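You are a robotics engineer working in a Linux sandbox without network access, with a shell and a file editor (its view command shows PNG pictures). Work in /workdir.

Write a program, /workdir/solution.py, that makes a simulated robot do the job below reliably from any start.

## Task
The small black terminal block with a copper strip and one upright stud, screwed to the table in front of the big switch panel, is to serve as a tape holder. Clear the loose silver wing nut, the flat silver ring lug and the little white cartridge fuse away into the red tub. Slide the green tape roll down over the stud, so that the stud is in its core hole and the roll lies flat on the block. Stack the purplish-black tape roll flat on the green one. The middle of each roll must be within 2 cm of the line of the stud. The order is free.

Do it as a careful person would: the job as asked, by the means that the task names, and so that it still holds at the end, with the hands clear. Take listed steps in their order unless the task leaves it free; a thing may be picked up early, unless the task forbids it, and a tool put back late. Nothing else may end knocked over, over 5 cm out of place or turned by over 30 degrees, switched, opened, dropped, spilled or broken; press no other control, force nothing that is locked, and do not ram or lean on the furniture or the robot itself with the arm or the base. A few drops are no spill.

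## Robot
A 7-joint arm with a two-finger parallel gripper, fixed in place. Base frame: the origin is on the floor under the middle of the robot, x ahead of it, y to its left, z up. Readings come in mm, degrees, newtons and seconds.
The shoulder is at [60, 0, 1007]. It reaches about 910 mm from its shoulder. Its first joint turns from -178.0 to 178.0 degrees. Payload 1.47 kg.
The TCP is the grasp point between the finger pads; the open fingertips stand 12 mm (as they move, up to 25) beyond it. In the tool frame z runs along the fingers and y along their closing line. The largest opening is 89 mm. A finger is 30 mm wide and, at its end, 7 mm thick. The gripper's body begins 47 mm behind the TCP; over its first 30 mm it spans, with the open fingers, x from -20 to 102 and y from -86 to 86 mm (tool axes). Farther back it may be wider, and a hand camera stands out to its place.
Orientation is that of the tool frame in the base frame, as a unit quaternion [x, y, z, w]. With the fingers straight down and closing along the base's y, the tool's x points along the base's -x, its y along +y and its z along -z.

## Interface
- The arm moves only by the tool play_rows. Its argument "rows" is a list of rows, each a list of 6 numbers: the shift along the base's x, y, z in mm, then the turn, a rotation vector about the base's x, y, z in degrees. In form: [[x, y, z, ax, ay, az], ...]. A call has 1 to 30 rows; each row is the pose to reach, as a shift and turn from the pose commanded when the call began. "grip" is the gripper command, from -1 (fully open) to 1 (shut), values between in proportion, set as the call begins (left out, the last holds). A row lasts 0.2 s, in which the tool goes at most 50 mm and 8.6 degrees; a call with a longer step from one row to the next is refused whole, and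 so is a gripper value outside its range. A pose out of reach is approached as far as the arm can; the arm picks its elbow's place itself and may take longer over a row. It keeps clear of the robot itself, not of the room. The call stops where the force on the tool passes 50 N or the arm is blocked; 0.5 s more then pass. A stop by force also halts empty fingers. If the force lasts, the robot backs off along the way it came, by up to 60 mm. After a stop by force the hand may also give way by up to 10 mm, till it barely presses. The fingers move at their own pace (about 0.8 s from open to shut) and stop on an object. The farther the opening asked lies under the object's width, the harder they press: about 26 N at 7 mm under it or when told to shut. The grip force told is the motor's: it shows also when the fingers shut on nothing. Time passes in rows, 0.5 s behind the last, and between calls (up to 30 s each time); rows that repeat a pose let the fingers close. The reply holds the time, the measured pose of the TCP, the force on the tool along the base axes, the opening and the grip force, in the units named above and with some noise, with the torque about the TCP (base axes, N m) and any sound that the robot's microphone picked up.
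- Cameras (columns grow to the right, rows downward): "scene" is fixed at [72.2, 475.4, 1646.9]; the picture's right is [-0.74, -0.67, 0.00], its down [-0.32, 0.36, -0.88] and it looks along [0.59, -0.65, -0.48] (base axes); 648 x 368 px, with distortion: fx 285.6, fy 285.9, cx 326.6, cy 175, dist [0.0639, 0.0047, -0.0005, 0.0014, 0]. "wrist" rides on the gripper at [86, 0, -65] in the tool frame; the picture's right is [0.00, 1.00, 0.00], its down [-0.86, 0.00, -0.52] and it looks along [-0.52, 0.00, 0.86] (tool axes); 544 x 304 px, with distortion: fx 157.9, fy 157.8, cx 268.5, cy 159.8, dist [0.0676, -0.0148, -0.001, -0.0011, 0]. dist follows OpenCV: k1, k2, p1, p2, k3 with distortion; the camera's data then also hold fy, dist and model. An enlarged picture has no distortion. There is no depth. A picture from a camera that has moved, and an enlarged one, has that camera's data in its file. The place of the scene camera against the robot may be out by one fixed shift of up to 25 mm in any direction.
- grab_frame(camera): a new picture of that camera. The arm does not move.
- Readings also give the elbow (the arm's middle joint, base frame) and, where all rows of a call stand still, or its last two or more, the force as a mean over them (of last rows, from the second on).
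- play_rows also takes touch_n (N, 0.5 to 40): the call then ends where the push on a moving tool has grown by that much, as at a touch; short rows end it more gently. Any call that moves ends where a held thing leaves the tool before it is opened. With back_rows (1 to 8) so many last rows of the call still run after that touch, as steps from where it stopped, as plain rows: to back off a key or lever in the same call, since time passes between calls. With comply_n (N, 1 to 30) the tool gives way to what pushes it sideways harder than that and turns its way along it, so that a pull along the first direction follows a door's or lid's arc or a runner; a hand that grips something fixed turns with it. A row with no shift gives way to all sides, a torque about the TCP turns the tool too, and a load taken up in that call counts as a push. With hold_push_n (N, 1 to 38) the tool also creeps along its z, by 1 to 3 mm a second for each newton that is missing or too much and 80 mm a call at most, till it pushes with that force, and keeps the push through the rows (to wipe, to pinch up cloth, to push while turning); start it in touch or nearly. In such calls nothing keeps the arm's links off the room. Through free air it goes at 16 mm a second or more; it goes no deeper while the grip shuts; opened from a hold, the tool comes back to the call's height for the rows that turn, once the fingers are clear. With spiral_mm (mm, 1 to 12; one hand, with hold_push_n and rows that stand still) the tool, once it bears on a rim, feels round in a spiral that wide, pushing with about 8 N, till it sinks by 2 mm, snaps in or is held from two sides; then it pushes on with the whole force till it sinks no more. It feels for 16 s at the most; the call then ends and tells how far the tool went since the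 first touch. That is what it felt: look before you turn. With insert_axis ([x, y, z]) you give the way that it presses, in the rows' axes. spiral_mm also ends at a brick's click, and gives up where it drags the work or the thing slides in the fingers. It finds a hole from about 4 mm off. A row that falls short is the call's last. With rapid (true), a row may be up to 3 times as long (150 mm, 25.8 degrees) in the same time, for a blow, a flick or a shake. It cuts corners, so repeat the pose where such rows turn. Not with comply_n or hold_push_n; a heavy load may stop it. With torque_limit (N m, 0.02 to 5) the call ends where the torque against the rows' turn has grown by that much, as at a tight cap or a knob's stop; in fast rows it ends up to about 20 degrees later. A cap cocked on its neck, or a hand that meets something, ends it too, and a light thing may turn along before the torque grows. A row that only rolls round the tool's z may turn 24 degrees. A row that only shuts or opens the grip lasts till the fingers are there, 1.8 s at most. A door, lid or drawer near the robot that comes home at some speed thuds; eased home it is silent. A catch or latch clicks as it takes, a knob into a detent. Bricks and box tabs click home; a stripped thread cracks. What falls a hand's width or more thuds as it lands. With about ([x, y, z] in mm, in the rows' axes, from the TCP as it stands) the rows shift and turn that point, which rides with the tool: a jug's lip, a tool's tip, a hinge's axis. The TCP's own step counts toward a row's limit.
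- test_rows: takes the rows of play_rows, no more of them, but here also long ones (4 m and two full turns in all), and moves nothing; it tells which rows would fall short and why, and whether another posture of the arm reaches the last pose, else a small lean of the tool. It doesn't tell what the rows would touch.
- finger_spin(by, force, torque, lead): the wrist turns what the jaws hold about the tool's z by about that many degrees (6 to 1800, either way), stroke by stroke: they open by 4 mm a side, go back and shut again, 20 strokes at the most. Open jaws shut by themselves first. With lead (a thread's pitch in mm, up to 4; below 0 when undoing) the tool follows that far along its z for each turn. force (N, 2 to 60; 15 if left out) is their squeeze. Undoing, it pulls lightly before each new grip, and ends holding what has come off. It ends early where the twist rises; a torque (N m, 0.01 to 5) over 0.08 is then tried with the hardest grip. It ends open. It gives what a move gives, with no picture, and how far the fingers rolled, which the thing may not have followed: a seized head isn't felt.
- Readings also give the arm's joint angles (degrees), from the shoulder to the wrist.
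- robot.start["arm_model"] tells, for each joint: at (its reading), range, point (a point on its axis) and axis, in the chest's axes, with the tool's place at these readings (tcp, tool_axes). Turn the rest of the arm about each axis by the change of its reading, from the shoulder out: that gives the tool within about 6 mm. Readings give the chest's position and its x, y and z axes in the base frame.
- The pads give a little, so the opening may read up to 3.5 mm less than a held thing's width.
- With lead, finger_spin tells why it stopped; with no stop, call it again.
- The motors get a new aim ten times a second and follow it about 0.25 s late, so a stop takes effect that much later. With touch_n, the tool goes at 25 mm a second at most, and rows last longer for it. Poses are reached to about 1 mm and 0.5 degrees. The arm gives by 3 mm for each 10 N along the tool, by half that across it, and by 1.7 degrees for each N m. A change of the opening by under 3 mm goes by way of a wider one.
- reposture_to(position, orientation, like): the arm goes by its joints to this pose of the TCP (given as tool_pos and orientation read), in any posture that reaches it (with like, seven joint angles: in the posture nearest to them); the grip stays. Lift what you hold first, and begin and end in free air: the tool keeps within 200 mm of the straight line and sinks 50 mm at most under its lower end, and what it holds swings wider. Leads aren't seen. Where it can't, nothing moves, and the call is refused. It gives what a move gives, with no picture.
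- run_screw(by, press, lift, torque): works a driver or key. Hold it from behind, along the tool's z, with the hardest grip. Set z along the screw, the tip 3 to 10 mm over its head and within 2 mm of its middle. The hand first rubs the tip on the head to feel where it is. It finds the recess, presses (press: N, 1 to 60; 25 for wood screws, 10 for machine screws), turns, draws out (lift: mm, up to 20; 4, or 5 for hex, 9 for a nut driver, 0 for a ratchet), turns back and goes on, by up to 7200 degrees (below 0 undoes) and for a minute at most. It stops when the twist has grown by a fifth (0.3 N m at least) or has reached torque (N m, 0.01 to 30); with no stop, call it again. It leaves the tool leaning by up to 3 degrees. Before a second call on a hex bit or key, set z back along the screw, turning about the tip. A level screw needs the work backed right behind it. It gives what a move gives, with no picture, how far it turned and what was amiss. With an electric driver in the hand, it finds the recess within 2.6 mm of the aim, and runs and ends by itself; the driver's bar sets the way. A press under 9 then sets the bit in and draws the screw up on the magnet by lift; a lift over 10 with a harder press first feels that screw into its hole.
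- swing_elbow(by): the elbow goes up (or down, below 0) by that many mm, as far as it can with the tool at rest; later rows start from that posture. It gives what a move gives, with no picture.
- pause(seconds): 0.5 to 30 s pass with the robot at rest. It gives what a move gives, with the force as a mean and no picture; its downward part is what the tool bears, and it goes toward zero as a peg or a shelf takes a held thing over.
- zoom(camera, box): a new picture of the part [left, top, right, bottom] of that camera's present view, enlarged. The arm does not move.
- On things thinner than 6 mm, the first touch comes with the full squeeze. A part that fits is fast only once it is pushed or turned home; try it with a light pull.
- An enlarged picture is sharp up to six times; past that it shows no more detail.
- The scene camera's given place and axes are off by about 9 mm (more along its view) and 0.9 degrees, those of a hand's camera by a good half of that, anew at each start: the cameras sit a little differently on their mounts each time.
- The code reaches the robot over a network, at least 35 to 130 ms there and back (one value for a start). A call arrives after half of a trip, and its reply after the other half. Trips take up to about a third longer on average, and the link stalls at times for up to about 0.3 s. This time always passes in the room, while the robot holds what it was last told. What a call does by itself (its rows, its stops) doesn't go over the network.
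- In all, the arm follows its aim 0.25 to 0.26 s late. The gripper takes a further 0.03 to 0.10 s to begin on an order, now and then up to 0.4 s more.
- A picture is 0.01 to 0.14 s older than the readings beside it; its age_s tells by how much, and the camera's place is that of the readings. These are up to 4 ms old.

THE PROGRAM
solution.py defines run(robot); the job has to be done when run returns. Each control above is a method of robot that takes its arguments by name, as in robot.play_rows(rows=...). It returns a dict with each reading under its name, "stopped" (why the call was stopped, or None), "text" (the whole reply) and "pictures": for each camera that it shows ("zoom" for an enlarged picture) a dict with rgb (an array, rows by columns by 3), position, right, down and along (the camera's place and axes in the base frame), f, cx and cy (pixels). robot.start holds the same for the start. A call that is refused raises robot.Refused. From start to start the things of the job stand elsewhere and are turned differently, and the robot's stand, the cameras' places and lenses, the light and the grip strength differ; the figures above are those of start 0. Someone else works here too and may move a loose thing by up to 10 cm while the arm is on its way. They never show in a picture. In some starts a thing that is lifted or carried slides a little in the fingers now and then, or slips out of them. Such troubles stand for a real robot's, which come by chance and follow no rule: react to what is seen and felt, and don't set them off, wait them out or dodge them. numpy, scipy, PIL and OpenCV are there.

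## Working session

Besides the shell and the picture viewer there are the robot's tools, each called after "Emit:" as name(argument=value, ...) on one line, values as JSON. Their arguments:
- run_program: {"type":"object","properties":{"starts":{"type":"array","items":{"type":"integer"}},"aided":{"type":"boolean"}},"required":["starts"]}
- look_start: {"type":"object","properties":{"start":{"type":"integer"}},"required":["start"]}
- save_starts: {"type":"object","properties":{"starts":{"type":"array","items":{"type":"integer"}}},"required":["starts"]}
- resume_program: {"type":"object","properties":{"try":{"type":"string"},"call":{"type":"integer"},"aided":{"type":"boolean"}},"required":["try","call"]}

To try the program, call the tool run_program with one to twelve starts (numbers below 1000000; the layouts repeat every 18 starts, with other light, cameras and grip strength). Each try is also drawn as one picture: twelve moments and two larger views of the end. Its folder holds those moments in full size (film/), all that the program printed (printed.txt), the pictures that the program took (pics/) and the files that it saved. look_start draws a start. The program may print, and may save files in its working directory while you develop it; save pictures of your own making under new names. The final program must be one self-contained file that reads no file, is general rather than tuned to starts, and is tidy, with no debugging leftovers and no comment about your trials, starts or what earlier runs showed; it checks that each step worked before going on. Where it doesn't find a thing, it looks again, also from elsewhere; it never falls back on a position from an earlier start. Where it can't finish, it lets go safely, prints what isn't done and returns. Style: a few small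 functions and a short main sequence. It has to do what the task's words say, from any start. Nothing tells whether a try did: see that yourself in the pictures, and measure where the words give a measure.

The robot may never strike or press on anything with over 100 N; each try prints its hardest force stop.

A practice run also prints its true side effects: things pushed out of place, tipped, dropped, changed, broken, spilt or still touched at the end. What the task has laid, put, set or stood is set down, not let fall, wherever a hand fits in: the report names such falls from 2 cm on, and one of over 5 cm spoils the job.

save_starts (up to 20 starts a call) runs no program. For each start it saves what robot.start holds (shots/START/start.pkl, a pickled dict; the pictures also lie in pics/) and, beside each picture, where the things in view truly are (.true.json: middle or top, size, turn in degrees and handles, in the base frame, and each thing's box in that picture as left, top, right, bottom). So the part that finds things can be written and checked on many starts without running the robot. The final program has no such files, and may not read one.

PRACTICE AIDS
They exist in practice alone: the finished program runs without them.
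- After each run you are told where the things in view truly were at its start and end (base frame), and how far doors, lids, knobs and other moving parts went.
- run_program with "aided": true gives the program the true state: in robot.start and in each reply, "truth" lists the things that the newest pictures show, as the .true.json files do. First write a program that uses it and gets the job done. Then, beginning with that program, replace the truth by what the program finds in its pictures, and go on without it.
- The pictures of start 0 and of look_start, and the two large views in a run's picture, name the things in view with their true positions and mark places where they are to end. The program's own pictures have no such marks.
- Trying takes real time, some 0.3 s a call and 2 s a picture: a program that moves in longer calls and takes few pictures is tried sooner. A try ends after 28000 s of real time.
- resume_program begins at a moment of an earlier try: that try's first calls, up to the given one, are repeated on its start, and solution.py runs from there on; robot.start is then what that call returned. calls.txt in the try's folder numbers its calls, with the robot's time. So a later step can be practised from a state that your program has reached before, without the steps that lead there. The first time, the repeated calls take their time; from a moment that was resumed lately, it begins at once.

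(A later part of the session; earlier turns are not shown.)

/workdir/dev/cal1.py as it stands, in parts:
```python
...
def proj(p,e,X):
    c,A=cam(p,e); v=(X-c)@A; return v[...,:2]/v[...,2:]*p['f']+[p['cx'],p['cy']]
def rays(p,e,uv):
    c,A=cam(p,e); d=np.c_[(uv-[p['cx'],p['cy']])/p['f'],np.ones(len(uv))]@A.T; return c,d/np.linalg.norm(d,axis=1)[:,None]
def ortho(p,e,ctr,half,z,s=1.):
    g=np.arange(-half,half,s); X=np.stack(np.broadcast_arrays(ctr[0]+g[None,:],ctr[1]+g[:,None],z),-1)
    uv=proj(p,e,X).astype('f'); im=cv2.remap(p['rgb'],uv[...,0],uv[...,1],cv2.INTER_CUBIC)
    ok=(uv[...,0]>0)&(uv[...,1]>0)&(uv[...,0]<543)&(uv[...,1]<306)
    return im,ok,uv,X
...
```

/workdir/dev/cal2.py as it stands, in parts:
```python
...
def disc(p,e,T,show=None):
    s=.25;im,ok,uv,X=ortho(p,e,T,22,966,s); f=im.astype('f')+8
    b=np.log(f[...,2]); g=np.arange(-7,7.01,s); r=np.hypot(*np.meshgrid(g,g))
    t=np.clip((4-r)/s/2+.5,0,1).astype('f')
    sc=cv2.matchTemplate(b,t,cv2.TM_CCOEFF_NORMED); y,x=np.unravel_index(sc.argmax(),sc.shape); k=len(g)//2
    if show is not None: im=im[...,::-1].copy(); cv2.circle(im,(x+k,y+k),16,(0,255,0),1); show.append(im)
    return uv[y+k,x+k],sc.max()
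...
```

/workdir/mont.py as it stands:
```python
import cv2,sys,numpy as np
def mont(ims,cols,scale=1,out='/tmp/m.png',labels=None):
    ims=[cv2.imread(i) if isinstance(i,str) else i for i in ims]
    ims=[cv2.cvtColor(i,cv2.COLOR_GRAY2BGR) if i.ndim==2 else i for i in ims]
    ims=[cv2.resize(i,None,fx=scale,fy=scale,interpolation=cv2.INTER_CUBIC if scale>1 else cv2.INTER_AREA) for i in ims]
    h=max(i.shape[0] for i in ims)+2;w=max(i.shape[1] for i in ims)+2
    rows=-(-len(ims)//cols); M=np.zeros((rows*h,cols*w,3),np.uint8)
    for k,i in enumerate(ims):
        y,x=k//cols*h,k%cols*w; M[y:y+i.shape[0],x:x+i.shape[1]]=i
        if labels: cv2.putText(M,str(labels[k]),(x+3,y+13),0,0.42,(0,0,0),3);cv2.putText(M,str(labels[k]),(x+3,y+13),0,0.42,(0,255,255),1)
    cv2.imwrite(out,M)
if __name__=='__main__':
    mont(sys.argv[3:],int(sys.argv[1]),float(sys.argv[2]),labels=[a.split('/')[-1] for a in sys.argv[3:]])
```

View /tmp/m.png

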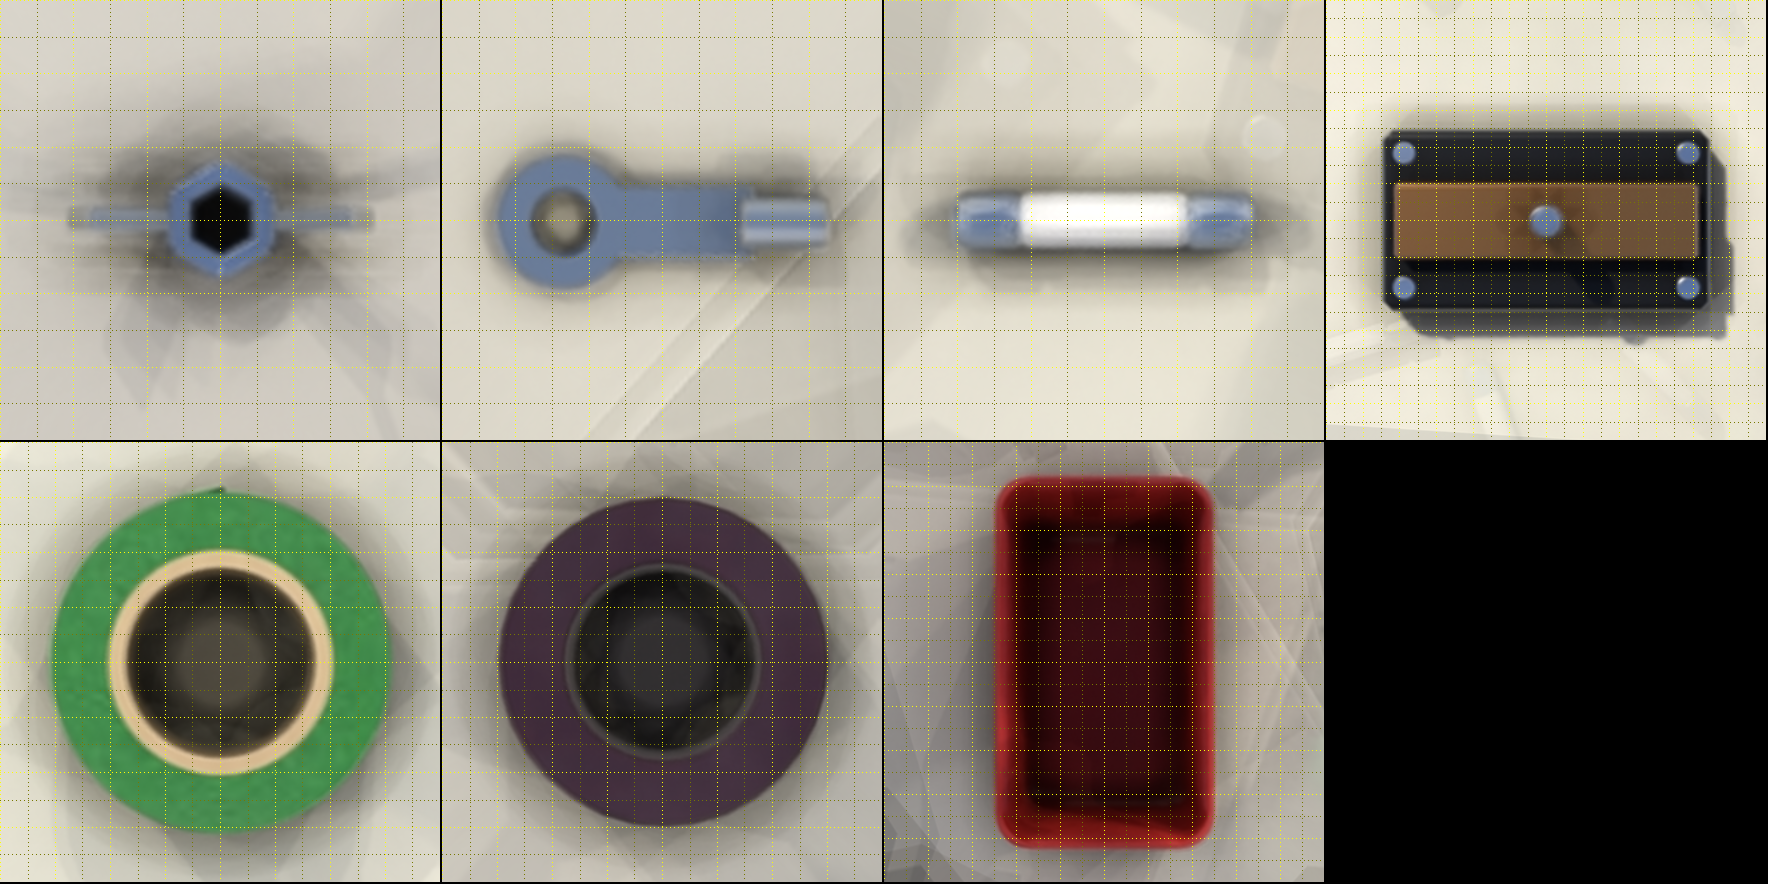

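```bash
cd /workdir/dev; cat > cal4.py <<'E'
from cal2 import *
E=pickle.load(open('E.pkl','rb'))
for f,(e,sh) in E.items():
    D=pickle.load(open(f,'rb')); P=[l['pic'] for l in D['log'] if l['tag'] in('cal','terminal post')]; T=np.array(D['truth']['terminal post']['centre'])
    for p in P: p['position']=p['position']-sh
    o=[disc(p,np.zeros(6),T) for p in P]; out=[]
    for use in ((0,1,3,5),range(6)):
        def res(x): return np.concatenate([(proj(P[i],x[:6],x[6:9])-o[i][0])/P[i]['f']*200/.15 for i in use]+[x[:3]/4,x[3:6]/.35])
        s=least_squares(res,np.r_[np.zeros(6),T[:2],960],loss='cauchy'); out+=[s.x[6:]-[*T[:2],966],np.sqrt(np.diag(np.linalg.inv(s.jac.T@s.jac)))[6:]]
    print(*out)
E
python3 cal4.py
cat > vis.py <<'E'
import cv2, numpy as np
from collections import namedtuple
TABLE, SHADE, BLACK, WHITE = (190, 190, 190), (110, 110, 110), (20, 20, 20), (250, 250, 250)
SILVER, COPPER, RED, GREEN, CARD, PURPLE = (85, 110, 160), (110, 70, 45), (100, 15, 20), (50, 130, 70), (190, 160, 130), (58, 42, 60)
LIGHT, BLUE, REDNESS, GREENNESS = (1/3, 1/3, 1/3), (-1, 0, 1), (1, -1, 0), (-.5, 1, -.5)
Look = namedtuple('Look', 'top period margin channels patches')
LOOKS = {
 'ring lug': Look(4, 360, 3, [BLUE], [(-13.3, 9.2, 9.2, 9.2, SILVER), (3, 9.5, 4.8, 0, SILVER), (17, 5.7, 2.5, 0, SILVER), (-13.3, 4.5, 4.5, 4.5, TABLE)]),
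 'fuse': Look(5, 180, 2.5, [BLUE, LIGHT], [(0, 20, 3.5, 1.5, SILVER), (0, 11.3, 3.5, 0, WHITE)]),
 'wing nut': Look(11, 0, 3, [BLUE, LIGHT], [(0, 7.6, 7.6, 7.6, SILVER), (0, 4.5, 4.5, 4.5, BLACK)]),
 'tub': Look(45, 180, 8, [REDNESS], [(0, 42.5, 25, 7, RED)]),
 'block': Look(9, 180, 6, [BLUE, LIGHT], [(0, 45, 25, 3, BLACK), (0, 41.5, 10, 0, COPPER), (0, 4, 4, 4, SILVER)]),
 'green roll': Look(19, 0, 6, [GREENNESS], [(0, 31, 31, 31, GREEN), (0, 20.3, 20.3, 20.3, CARD), (0, 17.2, 17.2, 17.2, SHADE)]),
 'purple roll': Look(20, 0, 6, [GREENNESS, LIGHT], [(0, 30, 30, 30, PURPLE), (0, 17.7, 17.7, 17.7, (40, 40, 40))]),
}
def paint(look, angle, px):
    n = int((max(np.hypot(abs(c) + hx, hy) for c, hx, hy, _, _ in look.patches) + look.margin) / px) + 1
    u, v = np.meshgrid(*[np.arange(-n, n + 1) * px] * 2)
    c, s = np.cos(np.radians(angle)), np.sin(np.radians(angle))
    x, y = c * u + s * v, c * v - s * u
    rgb, near = np.full(x.shape + (3,), TABLE, float), np.zeros(x.shape, bool)
    for mid, hx, hy, r, colour in look.patches:
        a, b = abs(x - mid) - hx + r, abs(y) - hy + r
        d = np.hypot(a.clip(0), b.clip(0)) + np.maximum(a, b).clip(None, 0) - r
        rgb += np.clip(.5 - d / max(px, .8), 0, 1)[..., None] * (colour - rgb)
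        near |= d < look.margin
    return rgb, near
def tone(rgb, channel): return (np.log(rgb + 12.) @ channel).astype('f')
def match(rgb, seen, look, px, angles, floor=0.25):
    maps = [tone(rgb, c) for c in look.channels]
    best, arg = np.full(seen.shape, -1.), np.zeros(seen.shape)
    for angle in angles:
        t, near = paint(look, angle, px); w = (near / near.sum()).astype('f'); s = 0
        mean = lambda im, k: cv2.filter2D(im, -1, k)
        for c, im in zip(look.channels, maps):
            k = tone(t, c); k = k - (k * w).sum(); var = (k * k * w).sum()
            s = s + mean(im, k * w) / np.sqrt(var * (np.maximum(mean(im * im, w) - mean(im, w) ** 2, 0) + floor ** 2 * var)) / len(maps)
        s = np.where(mean(seen.astype('f'), w) > .9, s, -1)
        arg[s > best] = angle; best = np.maximum(best, s)
    return best, arg
E
cat > ev1.py <<'E'
from cal1 import *
import vis
TN={'ring lug':'ring lug','fuse':'cartridge fuse','wing nut':'wing nut','tub':'dead cell tub','block':'terminal post','green roll':'insulating tape','purple roll':'tape roll'}
names=sys.argv[1:] or list(TN)
bad=[];lab=[]
for n in names:
  look=vis.LOOKS[n]; tr=[];fa=[];t0=time.time()
  for f in sorted(glob.glob('/workdir/runs/00[67]*/log.pkl')):
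    D=pickle.load(open(f,'rb')); T=np.array(D['truth'][TN[n]]['centre']); bt=-1;bf=(-1,None)
    for l in D['log']:
        if l['tag'] not in('far','near'): continue
        p=l['pic']; c,d=rays(p,np.zeros(6),np.array([[272,153.]])); ctr=c+d[0]*(940-c[2])/d[0,2]
        px=1 if look.patches[0][1]<25 else 2
        im,ok,uv,X=ortho(p,np.zeros(6),ctr,300,940+look.top,px)
        s,a=vis.match(im,ok,look,px,np.arange(0,look.period or 1,15))
        near=np.hypot(*(X[...,:2]-T[:2]).transpose(2,0,1))<(30 if px==1 else 50)
        if near.any(): bt=max(bt,s[near].max())
        s[near]=-1; k=np.unravel_index(s.argmax(),s.shape)
        if s[k]>bf[0]: bf=(s[k],ortho(p,np.zeros(6),X[k],40*px,940+look.top,.5*px)[0][...,::-1].copy())
    tr.append(bt);fa.append(bf)
  print(n,'\n true',np.array(tr),'\n false',np.array([a[0] for a in fa]),round(time.time()-t0))
  for a in sorted(fa,key=lambda a:-a[0])[:8]: bad.append(a[1]);lab.append('%s %.2f'%(n,a[0]))
mont(bad,8,1,labels=lab)
E
python3 ev1.py
```

```text
[ 0.38 -0.13 -1.68] [0.54 0.07 1.45] [ 0.51 -0.13 -2.21] [0.83 0.09 2.07]
[-0.53  0.14  0.55] [0.49 0.07 1.29] [ 1.69  0.39 -5.66] [0.61 0.1  1.55]
[-0.54 -0.12  0.58] [0.32 0.37 1.29] [-0.71  0.01  0.85] [0.37 0.38 1.37]
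[-0.17  0.03 -0.34] [0.46 0.07 1.23] [ 0.14  0.03 -1.23] [0.55 0.08 1.43]
[-0.59  0.13 -0.39] [0.28 0.45 1.38] [-0.53  0.23 -0.72] [0.26 0.42 1.25]
[-0.48  0.25  0.41] [0.56 0.07 1.47] [-0.5   0.26  0.59] [0.58 0.09 1.41]
[ 0.43  0.16 -1.38] [0.47 0.07 1.21] [-0.17  0.26 -0.61] [0.57 0.08 1.3 ]
[ 0.34 -0.57 -1.35] [0.33 0.33 1.21] [ 0.42 -0.66 -1.82] [0.46 0.48 1.63]
[ 0.56 -0.13 -1.76] [0.53 0.07 1.39] [ 1.1  -0.08 -2.26] [0.45 0.08 1.19]
[-0.4   0.26 -1.57] [0.24 0.44 1.31] [-0.39  0.27 -1.77] [0.34 0.57 1.54]
[ 0.21 -0.13 -0.87] [0.48 0.07 1.25] [ 0.18 -0.12 -0.93] [0.52 0.08 1.27]
[-0.31  0.07  0.01] [0.49 0.07 1.31] [ 0.64  0.06 -2.71] [0.73 0.08 1.92]
ring lug 
 true [0.72 0.74 0.78 0.74 0.84 0.85 0.36 0.67 0.75 0.37 0.72 0.81 0.23 0.72 0.8  0.7 ] 
 false [0.52 0.52 0.51 0.55 0.55 0.53 0.58 0.55 0.58 0.49 0.5  0.55 0.55 0.49 0.49 0.54] 173
fuse 
 true [0.51 0.48 0.59 0.55 0.66 0.65 0.57 0.55 0.49 0.52 0.63 0.58 0.47 0.71 0.52 0.71] 
 false [0.59 0.66 0.59 0.64 0.61 0.62 0.6  0.64 0.59 0.61 0.64 0.63 0.63 0.6  0.62 0.64] 131
wing nut 
 true [0.74 0.3  0.66 0.63 0.66 0.6  0.71 0.64 0.37 0.65 0.56 0.66 0.61 0.68 0.63 0.6 ] 
 false [0.5  0.45 0.46 0.45 0.59 0.51 0.51 0.63 0.41 0.51 0.48 0.44 0.44 0.44 0.51 0.6 ] 13
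tub 
 true [0.67 0.72 0.73 0.83 0.78 0.71 0.84 0.88 0.76 0.85 0.85 0.86 0.89 0.76 0.78 0.81] 
 false [0.45 0.43 0.45 0.46 0.49 0.46 0.52 0.54 0.65 0.65 0.53 0.47 0.48 0.37 0.61 0.43] 36
block 
 true [0.68 0.77 0.69 0.72 0.73 0.73 0.77 0.54 0.76 0.7  0.72 0.78 0.79 0.75 0.7  0.73] 
 false [0.38 0.42 0.42 0.39 0.44 0.46 0.39 0.41 0.49 0.4  0.43 0.41 0.48 0.42 0.42 0.41] 60
green roll 
 true [0.89 0.88 0.91 0.92 0.89 0.85 0.88 0.88 0.9  0.87 0.86 0.87 0.92 0.91 0.88 0.87] 
 false [0.24 0.36 0.37 0.25 0.34 0.35 0.35 0.36 0.37 0.33 0.35 0.33 0.35 0.39 0.33 0.36] 4
purple roll 
 true [ 0.78  0.78  0.75  0.81  0.77  0.68  0.86  0.85 -1.    0.85  0.79  0.79  0.7   0.7   0.09  0.77] 
 false [0.53 0.48 0.55 0.46 0.52 0.56 0.49 0.5  0.56 0.45 0.54 0.44 0.46 0.53 0.54 0.53] 5
```

View /tmp/m.png

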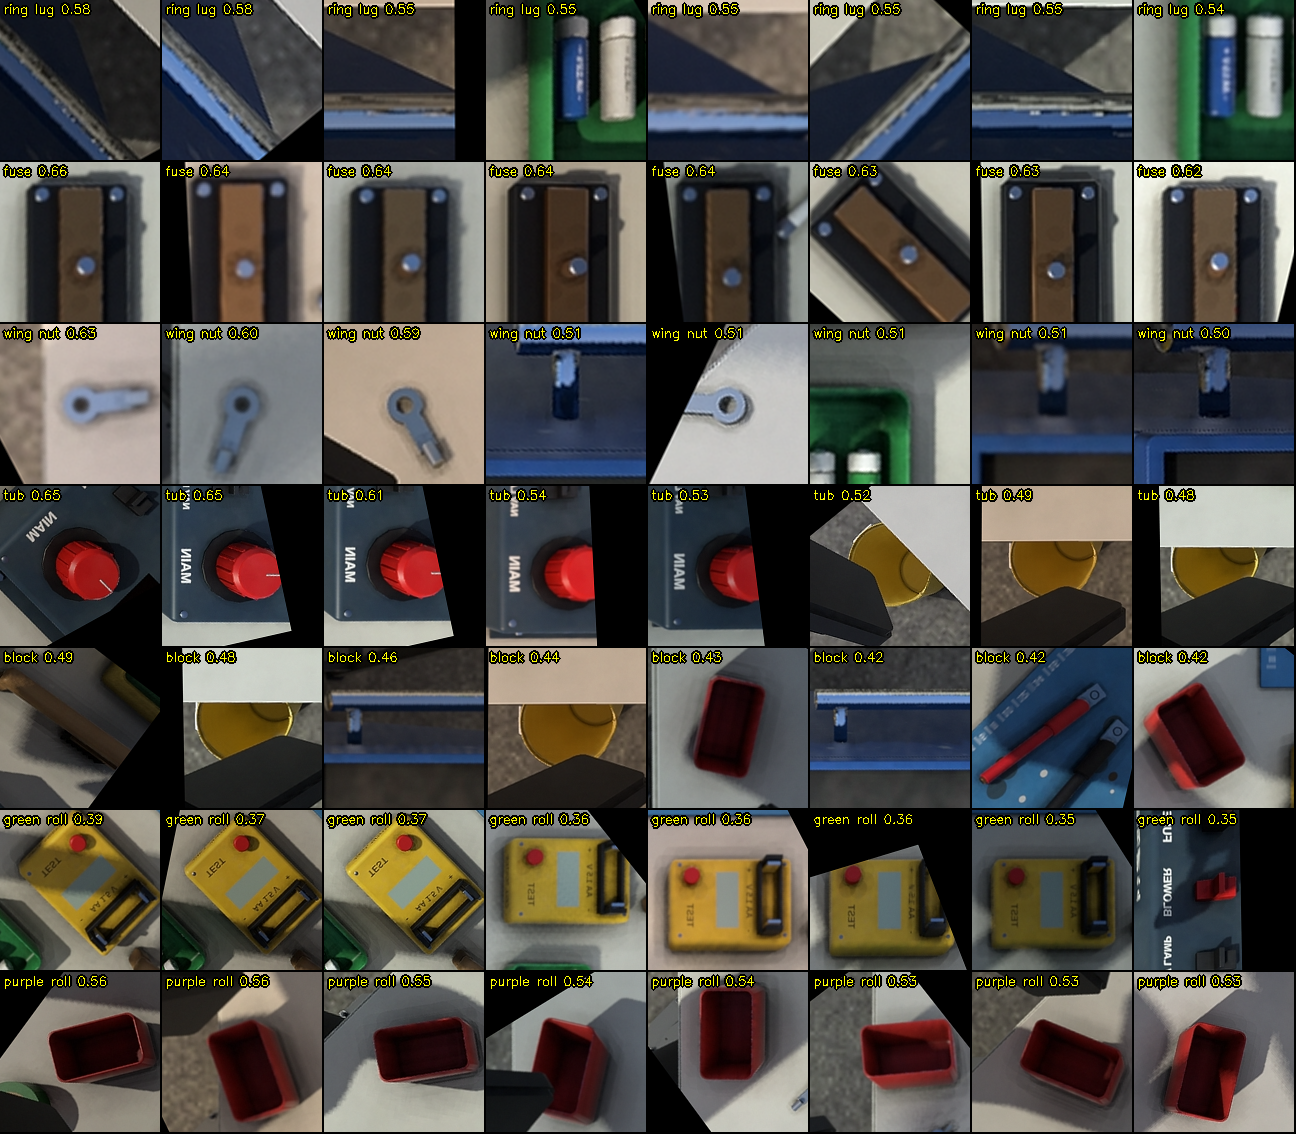

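```bash
cd /workdir; ls -la . dev runs; cat dev/base.py; cat dev/e2.py
```

```text
.:
total 52
drwxr-xr-x  7 agent agent 4096 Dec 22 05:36 .
drwxr-xr-x 22 root  root  4096 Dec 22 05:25 ..
drwxr-xr-x  2 agent agent 4096 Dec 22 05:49 dev
-rw-r--r--  1 agent agent  878 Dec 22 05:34 mont.py
drwxr-xr-x  2 agent agent 4096 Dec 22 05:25 pics
drwxr-xr-x 22 agent agent 4096 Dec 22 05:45 runs
drwxr-xr-x 20 agent agent 4096 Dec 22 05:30 shots
-rw-r--r--  1 agent agent 4958 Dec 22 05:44 solution.py
drwxr-xr-x  3 agent agent 4096 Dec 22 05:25 start0
-rw-r--r--  1 agent agent  576 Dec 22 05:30 tab.py
-rw-r--r--  1 agent agent  590 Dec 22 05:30 tab2.py
-rw-r--r--  1 agent agent  973 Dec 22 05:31 tab3.py

dev:
total 56
drwxr-xr-x 2 agent agent 4096 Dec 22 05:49 .
drwxr-xr-x 7 agent agent 4096 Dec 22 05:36 ..
-rw-r--r-- 1 agent agent 2156 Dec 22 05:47 E.pkl
-rw-r--r-- 1 agent agent 3295 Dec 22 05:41 base.py
-rw-r--r-- 1 agent agent 3161 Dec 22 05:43 cal1.py
-rw-r--r-- 1 agent agent 1419 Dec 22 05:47 cal2.py
-rw-r--r-- 1 agent agent  623 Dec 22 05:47 cal3.py
-rw-r--r-- 1 agent agent  665 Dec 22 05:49 cal4.py
-rw-r--r-- 1 agent agent  771 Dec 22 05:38 e1.py
-rw-r--r-- 1 agent agent 1647 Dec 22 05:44 e2.py
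-rw-r--r-- 1 agent agent 1360 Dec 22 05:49 ev1.py
-rw-r--r-- 1 agent agent  464 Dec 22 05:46 v1.py
-rw-r--r-- 1 agent agent  946 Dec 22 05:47 v2.py
-rw-r--r-- 1 agent agent 2713 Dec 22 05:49 vis.py

runs:
total 88
drwxr-xr-x 22 agent agent 4096 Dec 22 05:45 .
drwxr-xr-x  7 agent agent 4096 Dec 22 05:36 ..
drwxr-xr-x  3 agent agent 4096 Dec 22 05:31 002_start6
drwxr-xr-x  4 agent agent 4096 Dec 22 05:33 003_start0
drwxr-xr-x  4 agent agent 4096 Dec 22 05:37 004_start7
drwxr-xr-x  4 agent agent 4096 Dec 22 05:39 005_start17
drwxr-xr-x  4 agent agent 4096 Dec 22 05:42 006_start11
drwxr-xr-x  4 agent agent 4096 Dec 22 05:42 006_start12
drwxr-xr-x  4 agent agent 4096 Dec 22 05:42 006_start2
drwxr-xr-x  4 agent agent 4096 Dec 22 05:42 006_start6
drwxr-xr-x  4 agent agent 4096 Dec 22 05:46 007_start0
drwxr-xr-x  4 agent agent 4096 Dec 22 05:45 007_start1
drwxr-xr-x  4 agent agent 4096 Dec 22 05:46 007_start10
drwxr-xr-x  4 agent agent 4096 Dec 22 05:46 007_start13
drwxr-xr-x  4 agent agent 4096 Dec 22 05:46 007_start14
drwxr-xr-x  4 agent agent 4096 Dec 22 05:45 007_start15
drwxr-xr-x  4 agent agent 4096 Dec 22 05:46 007_start16
drwxr-xr-x  4 agent agent 4096 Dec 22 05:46 007_start17
drwxr-xr-x  4 agent agent 4096 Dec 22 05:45 007_start3
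drwxr-xr-x  4 agent agent 4096 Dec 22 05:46 007_start4
drwxr-xr-x  4 agent agent 4096 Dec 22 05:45 007_start5
drwxr-xr-x  4 agent agent 4096 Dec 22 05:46 007_start8
import numpy as np, pickle, time, cv2
from scipy.spatial.transform import Rotation as Rot
SH = np.array([60., 0, 1007])
def down(yaw, lean=0, az=None):
    R = Rot.from_euler('z', yaw, degrees=True) * Rot.from_euler('x', 180, degrees=True)
    a = np.radians(yaw if az is None else az)
    return Rot.from_rotvec(np.radians(lean) * np.array([np.sin(a), -np.cos(a), 0])) * R
def azim(p): return np.degrees(np.arctan2(p[1], p[0] - 60))
def polar(r, a, z): return np.array([60 + r * np.cos(np.radians(a)), r * np.sin(np.radians(a)), z])
class Arm:
    def __init__(s, robot):
        s.r = robot; s.last = robot.start; s.log = []; s.truth = {}; s.note(robot.start)
        w = robot.start['pictures']['wrist']; s.raw = w
        s.cp = s.R.inv().apply(w['position'] - s.p)
        s.cR = s.R.inv().as_matrix() @ np.array([w['right'], w['down'], w['along']]).T
    def note(s, r):
        for t in r.get('truth', []): s.truth[t['name']] = t
    @property
    def p(s): return np.array(s.last['tool_pos'])
    @property
    def R(s): return Rot.from_quat(s.last['orientation'])
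    def rows(s, p, R, step=45):
        d = np.array(p) - s.p; w = (R * s.R.inv()).as_rotvec(degrees=True)
        n = int(max(1, np.ceil(np.linalg.norm(d) / step), np.ceil(np.linalg.norm(w) / 8)))
        return [list(map(float, np.r_[d, w] * (k + 1) / n)) for k in range(n)]
    def go(s, p, R=None, step=45, hold=1, **k):
        R = s.R if R is None else R
        rows = s.rows(p, R, step)
        s.last = s.r.play_rows(rows=(rows + rows[-1:] * hold)[:30], **k)
        s.say('go %s' % np.round(p, 1)); return s.last
    def say(s, m):
        l = s.last
        if VERBOSE or l["stopped"]: print(m, l['tool_pos'], l['joint angles'], 'w', l['gripper_width'], l['grip_force'], 'F', l['force'], (l['stopped'] or '')[:90], [t for t in l['text'].split('\n') if ':' not in t or 'sound' in t or 'heard' in t])
    def grip(s, w):
        s.last = s.r.play_rows(rows=[[0] * 6], grip=float(np.clip(1 - 2 * w / 89, -1, 1))); s.say('grip %s' % w)
    def repose(s, p, R):
        a = azim(p); x = R.apply([1, 0, 0]); rel = (np.degrees(np.arctan2(x[1], x[0])) - a + 180) % 360 - 180
        s.last = s.r.reposture_to(position=list(map(float, p)), orientation=list(R.as_quat()), like=[a, 0, 0, 90, 0, 90, -rel]); s.say('repose')
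    def zoom(s, tag, box, camera='wrist'):
        r = s.r.zoom(camera=camera, box=[float(b) for b in box]); s.note(r)
        s.log.append(dict(tag=tag, pic=r['pictures']['zoom'], p=s.p, q=s.R.as_quat(), w=s.last['gripper_width'], truth=r.get('truth')))
    def zoom_at(s, tag, P, half):
        c = s.p + s.R.apply(s.cp); v = (s.R.as_matrix() @ s.cR).T @ (np.array(P) - c)
        u = np.array([s.raw['cx'], s.raw['cy']]) + s.raw['f'] * v[:2] / v[2]; h = s.raw['f'] * half / v[2]
        s.zoom(tag, np.clip([u[0] - h, u[1] - h, u[0] + h, u[1] + h], 0, [544, 304, 544, 304]))
    def cam_to(s, c, R, **k): return s.go(np.array(c) - R.apply(s.cp), R, **k)
    def save(s): pickle.dump(dict(log=s.log, truth=s.truth, start=s.r.start), open('log.pkl', 'wb'))
def att(h, pitch=0, roll=0): return Rot.from_euler('ZYX', [h, -pitch, 180 + roll], degrees=True)
def stretch(p, R):
    z = R.apply([0, 0, 1]); v = np.array(p) - 247 * z - SH; a = v @ z
    return np.hypot(a, np.linalg.norm(v - a * z) - 76)
def run(robot):
    a = Arm(robot); rng = np.random.default_rng(int(abs(robot.start['tool_pos'][0]) * 10 + robot.start['pictures']['wrist']['rgb'].sum()))
    post = a.truth.get('terminal post'); P = np.array(post['centre']); ta = post['yaw'] + 90
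    az0 = azim(P) + rng.uniform(0, 25)
    R = att(az0, 25); a.repose(polar(580, az0, 1300) - R.apply(a.cp), R)
    for k in range(4):
        az = az0 - 25 * k
        a.cam_to(polar(580, az, 1300), att(az, 30))
        a.zoom('far', [150, 10, 390, 145]); a.zoom('near', [150, 125, 390, 260])
    az = azim(P); r0 = np.hypot(P[0] - 60, P[1]); T = P + [0, 0, 0]
    for rel, r, z, lean in ((0, -150, 1160, 35), (80, -80, 1140, 20), (150, -170, 1110, 10), (-80, -80, 1140, 20), (-150, -170, 1110, 10)):
        R = down(az + rel, lean, az); c = polar(r0 + r, az, z)
        if rel == -80: a.cam_to(polar(560, az, 1200), att(az, 20))
        a.cam_to(c, R); a.zoom_at('cal', T, 65)
    a.cam_to(polar(560, az, 1200), att(az, 20))
    a.grip(20)
    for n in ['wing nut', 'ring lug', 'terminal post', 'cartridge fuse', 'insulating tape', 'tape roll', 'dead cell tub']:
        if n not in a.truth: print('MISSING', n); continue
        t = a.truth[n]; T = np.array(t['centre'], float); az = azim(T); r = np.hypot(T[0] - 60, T[1])
        c = np.r_[T[:2] + rng.uniform(-8, 8, 2), 1140.]
        for pitch in (20, 25, 30, 35, 40):
            R = att(az, pitch)
            if stretch(c - R.apply(a.cp), R) < 625: break
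        a.cam_to(c, R); a.zoom_at(n, T, 75)
        if n == 'wing nut':
            a.cam_to(c + polar(-90, az, 0) - [60, 0, 0], att(az, 35)); a.zoom_at('oblique', T, 75)
    a.save()
```

```bash
cd /workdir; cat dev/cal1.py; echo ------; cat dev/cal2.py; echo ------; cat dev/cal3.py; echo ------; cat dev/vis.py; echo -----; cat dev/ev1.py
```

```text
import pickle,sys,cv2,glob,itertools,time,numpy as np
sys.path.insert(0,'/workdir')
from mont import mont
from scipy.spatial.transform import Rotation as Rot
from scipy.optimize import least_squares
np.set_printoptions(precision=2,suppress=True,linewidth=200)
def cam(p,e):
    A=np.array([p['right'],p['down'],p['along']]).T
    return p['position']+A@e[:3], A@Rot.from_rotvec(e[3:],degrees=True).as_matrix()
def proj(p,e,X):
    c,A=cam(p,e); v=(X-c)@A; return v[...,:2]/v[...,2:]*p['f']+[p['cx'],p['cy']]
def rays(p,e,uv):
    c,A=cam(p,e); d=np.c_[(uv-[p['cx'],p['cy']])/p['f'],np.ones(len(uv))]@A.T; return c,d/np.linalg.norm(d,axis=1)[:,None]
def ortho(p,e,ctr,half,z,s=1.):
    g=np.arange(-half,half,s); X=np.stack(np.broadcast_arrays(ctr[0]+g[None,:],ctr[1]+g[:,None],z),-1)
    uv=proj(p,e,X).astype('f'); im=cv2.remap(p['rgb'],uv[...,0],uv[...,1],cv2.INTER_CUBIC)
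    ok=(uv[...,0]>0)&(uv[...,1]>0)&(uv[...,0]<543)&(uv[...,1]<306)
    return im,ok,uv,X
def stud(D,e):
    l=[l for l in D['log'] if l['tag']=='terminal post'][0]; T=D['truth']['terminal post']['centre']
    im,ok,uv,X=ortho(l['pic'],e,T,16,966,.25); im=im.astype('f')
    b=np.log((im[...,2]+5)/(im[...,0]+5)); m=b>(np.percentile(b,99)+np.median(b))/2
    n,lab,st,ce=cv2.connectedComponentsWithStats(m.astype('u1')); k=1+np.argmin(np.hypot(*(ce[1:]-64).T)+100*(st[1:,4]<300))
    return X[lab==k].mean(0)[:2]-T[:2]
if __name__=='__main__':
  for f in sorted(glob.glob('/workdir/runs/006*/log.pkl')):
    t0=time.time();D=pickle.load(open(f,'rb')); P=[l['pic'] for l in D['log'] if l['tag'] in('cal','far')]
    T=np.array(D['truth']['terminal post']['centre']); e0=np.zeros(6); F=[]
    for p in P:
        im,ok,uv,X=ortho(p,e0,T,400,955,.7)
        g=cv2.cvtColor(im,cv2.COLOR_RGB2GRAY); sift=cv2.SIFT_create(contrastThreshold=0.02,enable_precise_upscale=True)
        k=sift.detect(g,cv2.erode(ok.astype('u1'),np.ones((15,15))))
        k=list({kk.pt:kk for kk in k}.values())
        for kk in k: kk.angle=0
        k,d=sift.compute(g,k)
        if len(k)<3: continue
        q=np.array([kk.pt for kk in k])*.7-400+T[:2]
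        F.append((p,proj(p,e0,np.c_[q,np.full(len(q),955)]),d))
    M=[]
    for (p,u,d),(p2,u2,d2) in itertools.combinations(F,2):
        m=[a for a,b in cv2.BFMatcher().knnMatch(d,d2,k=2) if a.distance<.8*b.distance]
        if m: M.append((p,u[[a.queryIdx for a in m]],p2,u2[[a.trainIdx for a in m]]))
    def res(e,full=False):
        o=[];Z=[]
        for p,u,p2,u2 in M:
            c,d=rays(p,e,u);c2,d2=rays(p2,e,u2);n=np.cross(d,d2);nn=np.linalg.norm(n,axis=1)
            o.append(n@(c2-c)/nn); Z.append(c+d*(np.sum(np.cross(c2-c,d2)*n,1)/nn**2)[:,None])
        return (np.concatenate(o),np.concatenate(Z)) if full else np.concatenate(o)
    e=e0
    for lim in (15,4,1.5,1):
        r,Z=res(e,True); k=(abs(r)<lim)&(abs(Z[:,2]-990)<80)
        s=least_squares(lambda e:np.r_[res(e)[k]/.4,e[:3]/3,e[3:]/.4],e,loss='soft_l1');e=s.x
    print(f.split('/')[-2],len(r),k.sum(),'rms',r[k].std().round(2),e,np.sqrt(np.diag(np.linalg.inv(s.jac.T@s.jac))),'stud err',stud(D,e0),stud(D,e),np.percentile(Z[k,2],[2,5,10,25,50,90]),round(time.time()-t0,1))
------
from cal1 import *
def disc(p,e,T,show=None):
    s=.25;im,ok,uv,X=ortho(p,e,T,22,966,s); f=im.astype('f')+8
    b=np.log(f[...,2]); g=np.arange(-7,7.01,s); r=np.hypot(*np.meshgrid(g,g))
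    t=np.clip((4-r)/s/2+.5,0,1).astype('f')
    sc=cv2.matchTemplate(b,t,cv2.TM_CCOEFF_NORMED); y,x=np.unravel_index(sc.argmax(),sc.shape); k=len(g)//2
    if show is not None: im=im[...,::-1].copy(); cv2.circle(im,(x+k,y+k),16,(0,255,0),1); show.append(im)
    return uv[y+k,x+k],sc.max()
def calib(D,show=None,z=966,use=range(6)):
    P=[l['pic'] for l in D['log'] if l['tag'] in('cal','terminal post')]; T=np.array(D['truth']['terminal post']['centre'])
    P=[P[i] for i in use]
    o=[disc(p,np.zeros(6),T,show) for p in P]
    def res(x): return np.concatenate([(proj(p,x[:6],np.r_[x[6:8],z])-u)/p['f']*200/.25 for p,(u,s) in zip(P,o)]+[x[:3]/3.5,x[3:6]/.35])
    s=least_squares(res,np.r_[np.zeros(6),T[:2]],loss='soft_l1')
    return s.x[:6],s.x[6:8]-T[:2],np.abs(s.fun[:-6]).max()*.25,[round(float(a[1]),2) for a in o]
if __name__=='__main__':
    show=[];E={}
    for f in sorted(glob.glob('/workdir/runs/007*/log.pkl')):
        D=pickle.load(open(f,'rb')); r=calib(D,show); E[f]=r[0]
        print(f.split('/')[-2],*r, calib(D,None,use=(0,1,3,5))[1])
    mont(show,12,.8); pickle.dump(E,open('E.pkl','wb'))
    print(np.array([(Rot.from_quat(l['q']).inv().apply(l['pic']['position']-l['p'])) for l in D['log']]).std(0))
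------
from cal2 import *
E={}
for f in sorted(glob.glob('/workdir/runs/007*/log.pkl')):
    D=pickle.load(open(f,'rb')); L=D['log']
    As=[np.array([l['pic'][k] for k in('right','down','along')]).T for l in L]
    M=np.vstack([np.c_[A,np.eye(3)] for A in As]); y=np.concatenate([l['pic']['position']-l['p'] for l in L])
    x=np.linalg.lstsq(M,y,rcond=None)[0]; r=(M@x-y)
    for l in L: l['pic']['position']=l['pic']['position']-x[3:]
    c=calib(D,None,use=(0,1,3,5)); E[f]=(c[0],x[3:])
    print(f.split('/')[-2],x,'res',r.std().round(2),abs(r).max().round(2),'stud err',c[1],round(c[2],2))
pickle.dump(E,open('E.pkl','wb'))
------
import cv2, numpy as np
from collections import namedtuple
TABLE, SHADE, BLACK, WHITE = (190, 190, 190), (110, 110, 110), (20, 20, 20), (250, 250, 250)
SILVER, COPPER, RED, GREEN, CARD, PURPLE = (85, 110, 160), (110, 70, 45), (100, 15, 20), (50, 130, 70), (190, 160, 130), (58, 42, 60)
LIGHT, BLUE, REDNESS, GREENNESS = (1/3, 1/3, 1/3), (-1, 0, 1), (1, -1, 0), (-.5, 1, -.5)
Look = namedtuple('Look', 'top period margin channels patches')
LOOKS = {
 'ring lug': Look(4, 360, 3, [BLUE], [(-13.3, 9.2, 9.2, 9.2, SILVER), (3, 9.5, 4.8, 0, SILVER), (17, 5.7, 2.5, 0, SILVER), (-13.3, 4.5, 4.5, 4.5, TABLE)]),
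 'fuse': Look(5, 180, 2.5, [BLUE, LIGHT], [(0, 20, 3.5, 1.5, SILVER), (0, 11.3, 3.5, 0, WHITE)]),
 'wing nut': Look(11, 0, 3, [BLUE, LIGHT], [(0, 7.6, 7.6, 7.6, SILVER), (0, 4.5, 4.5, 4.5, BLACK)]),
 'tub': Look(45, 180, 8, [REDNESS], [(0, 42.5, 25, 7, RED)]),
 'block': Look(9, 180, 6, [BLUE, LIGHT], [(0, 45, 25, 3, BLACK), (0, 41.5, 10, 0, COPPER), (0, 4, 4, 4, SILVER)]),
 'green roll': Look(19, 0, 6, [GREENNESS], [(0, 31, 31, 31, GREEN), (0, 20.3, 20.3, 20.3, CARD), (0, 17.2, 17.2, 17.2, SHADE)]),
 'purple roll': Look(20, 0, 6, [GREENNESS, LIGHT], [(0, 30, 30, 30, PURPLE), (0, 17.7, 17.7, 17.7, (40, 40, 40))]),
}
def paint(look, angle, px):
    n = int((max(np.hypot(abs(c) + hx, hy) for c, hx, hy, _, _ in look.patches) + look.margin) / px) + 1
    u, v = np.meshgrid(*[np.arange(-n, n + 1) * px] * 2)
    c, s = np.cos(np.radians(angle)), np.sin(np.radians(angle))
    x, y = c * u + s * v, c * v - s * u
    rgb, near = np.full(x.shape + (3,), TABLE, float), np.zeros(x.shape, bool)
    for mid, hx, hy, r, colour in look.patches:
        a, b = abs(x - mid) - hx + r, abs(y) - hy + r
        d = np.hypot(a.clip(0), b.clip(0)) + np.maximum(a, b).clip(None, 0) - r
        rgb += np.clip(.5 - d / max(px, .8), 0, 1)[..., None] * (colour - rgb)
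        near |= d < look.margin
    return rgb, near
def tone(rgb, channel): return (np.log(rgb + 12.) @ channel).astype('f')
def match(rgb, seen, look, px, angles, floor=0.25):
    maps = [tone(rgb, c) for c in look.channels]
    best, arg = np.full(seen.shape, -1.), np.zeros(seen.shape)
    for angle in angles:
        t, near = paint(look, angle, px); w = (near / near.sum()).astype('f'); s = 0
        mean = lambda im, k: cv2.filter2D(im, -1, k)
        for c, im in zip(look.channels, maps):
            k = tone(t, c); k = k - (k * w).sum(); var = (k * k * w).sum()
            s = s + mean(im, k * w) / np.sqrt(var * (np.maximum(mean(im * im, w) - mean(im, w) ** 2, 0) + floor ** 2 * var)) / len(maps)
        s = np.where(mean(seen.astype('f'), w) > .9, s, -1)
        arg[s > best] = angle; best = np.maximum(best, s)
    return best, arg
-----
from cal1 import *
import vis
TN={'ring lug':'ring lug','fuse':'cartridge fuse','wing nut':'wing nut','tub':'dead cell tub','block':'terminal post','green roll':'insulating tape','purple roll':'tape roll'}
names=sys.argv[1:] or list(TN)
bad=[];lab=[]
for n in names:
  look=vis.LOOKS[n]; tr=[];fa=[];t0=time.time()
  for f in sorted(glob.glob('/workdir/runs/00[67]*/log.pkl')):
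    D=pickle.load(open(f,'rb')); T=np.array(D['truth'][TN[n]]['centre']); bt=-1;bf=(-1,None)
    for l in D['log']:
        if l['tag'] not in('far','near'): continue
        p=l['pic']; c,d=rays(p,np.zeros(6),np.array([[272,153.]])); ctr=c+d[0]*(940-c[2])/d[0,2]
        px=1 if look.patches[0][1]<25 else 2
        im,ok,uv,X=ortho(p,np.zeros(6),ctr,300,940+look.top,px)
        s,a=vis.match(im,ok,look,px,np.arange(0,look.period or 1,15))
        near=np.hypot(*(X[...,:2]-T[:2]).transpose(2,0,1))<(30 if px==1 else 50)
        if near.any(): bt=max(bt,s[near].max())
        s[near]=-1; k=np.unravel_index(s.argmax(),s.shape)
        if s[k]>bf[0]: bf=(s[k],ortho(p,np.zeros(6),X[k],40*px,940+look.top,.5*px)[0][...,::-1].copy())
    tr.append(bt);fa.append(bf)
  print(n,'\n true',np.array(tr),'\n false',np.array([a[0] for a in fa]),round(time.time()-t0))
  for a in sorted(fa,key=lambda a:-a[0])[:8]: bad.append(a[1]);lab.append('%s %.2f'%(n,a[0]))
mont(bad,8,1,labels=lab)
```

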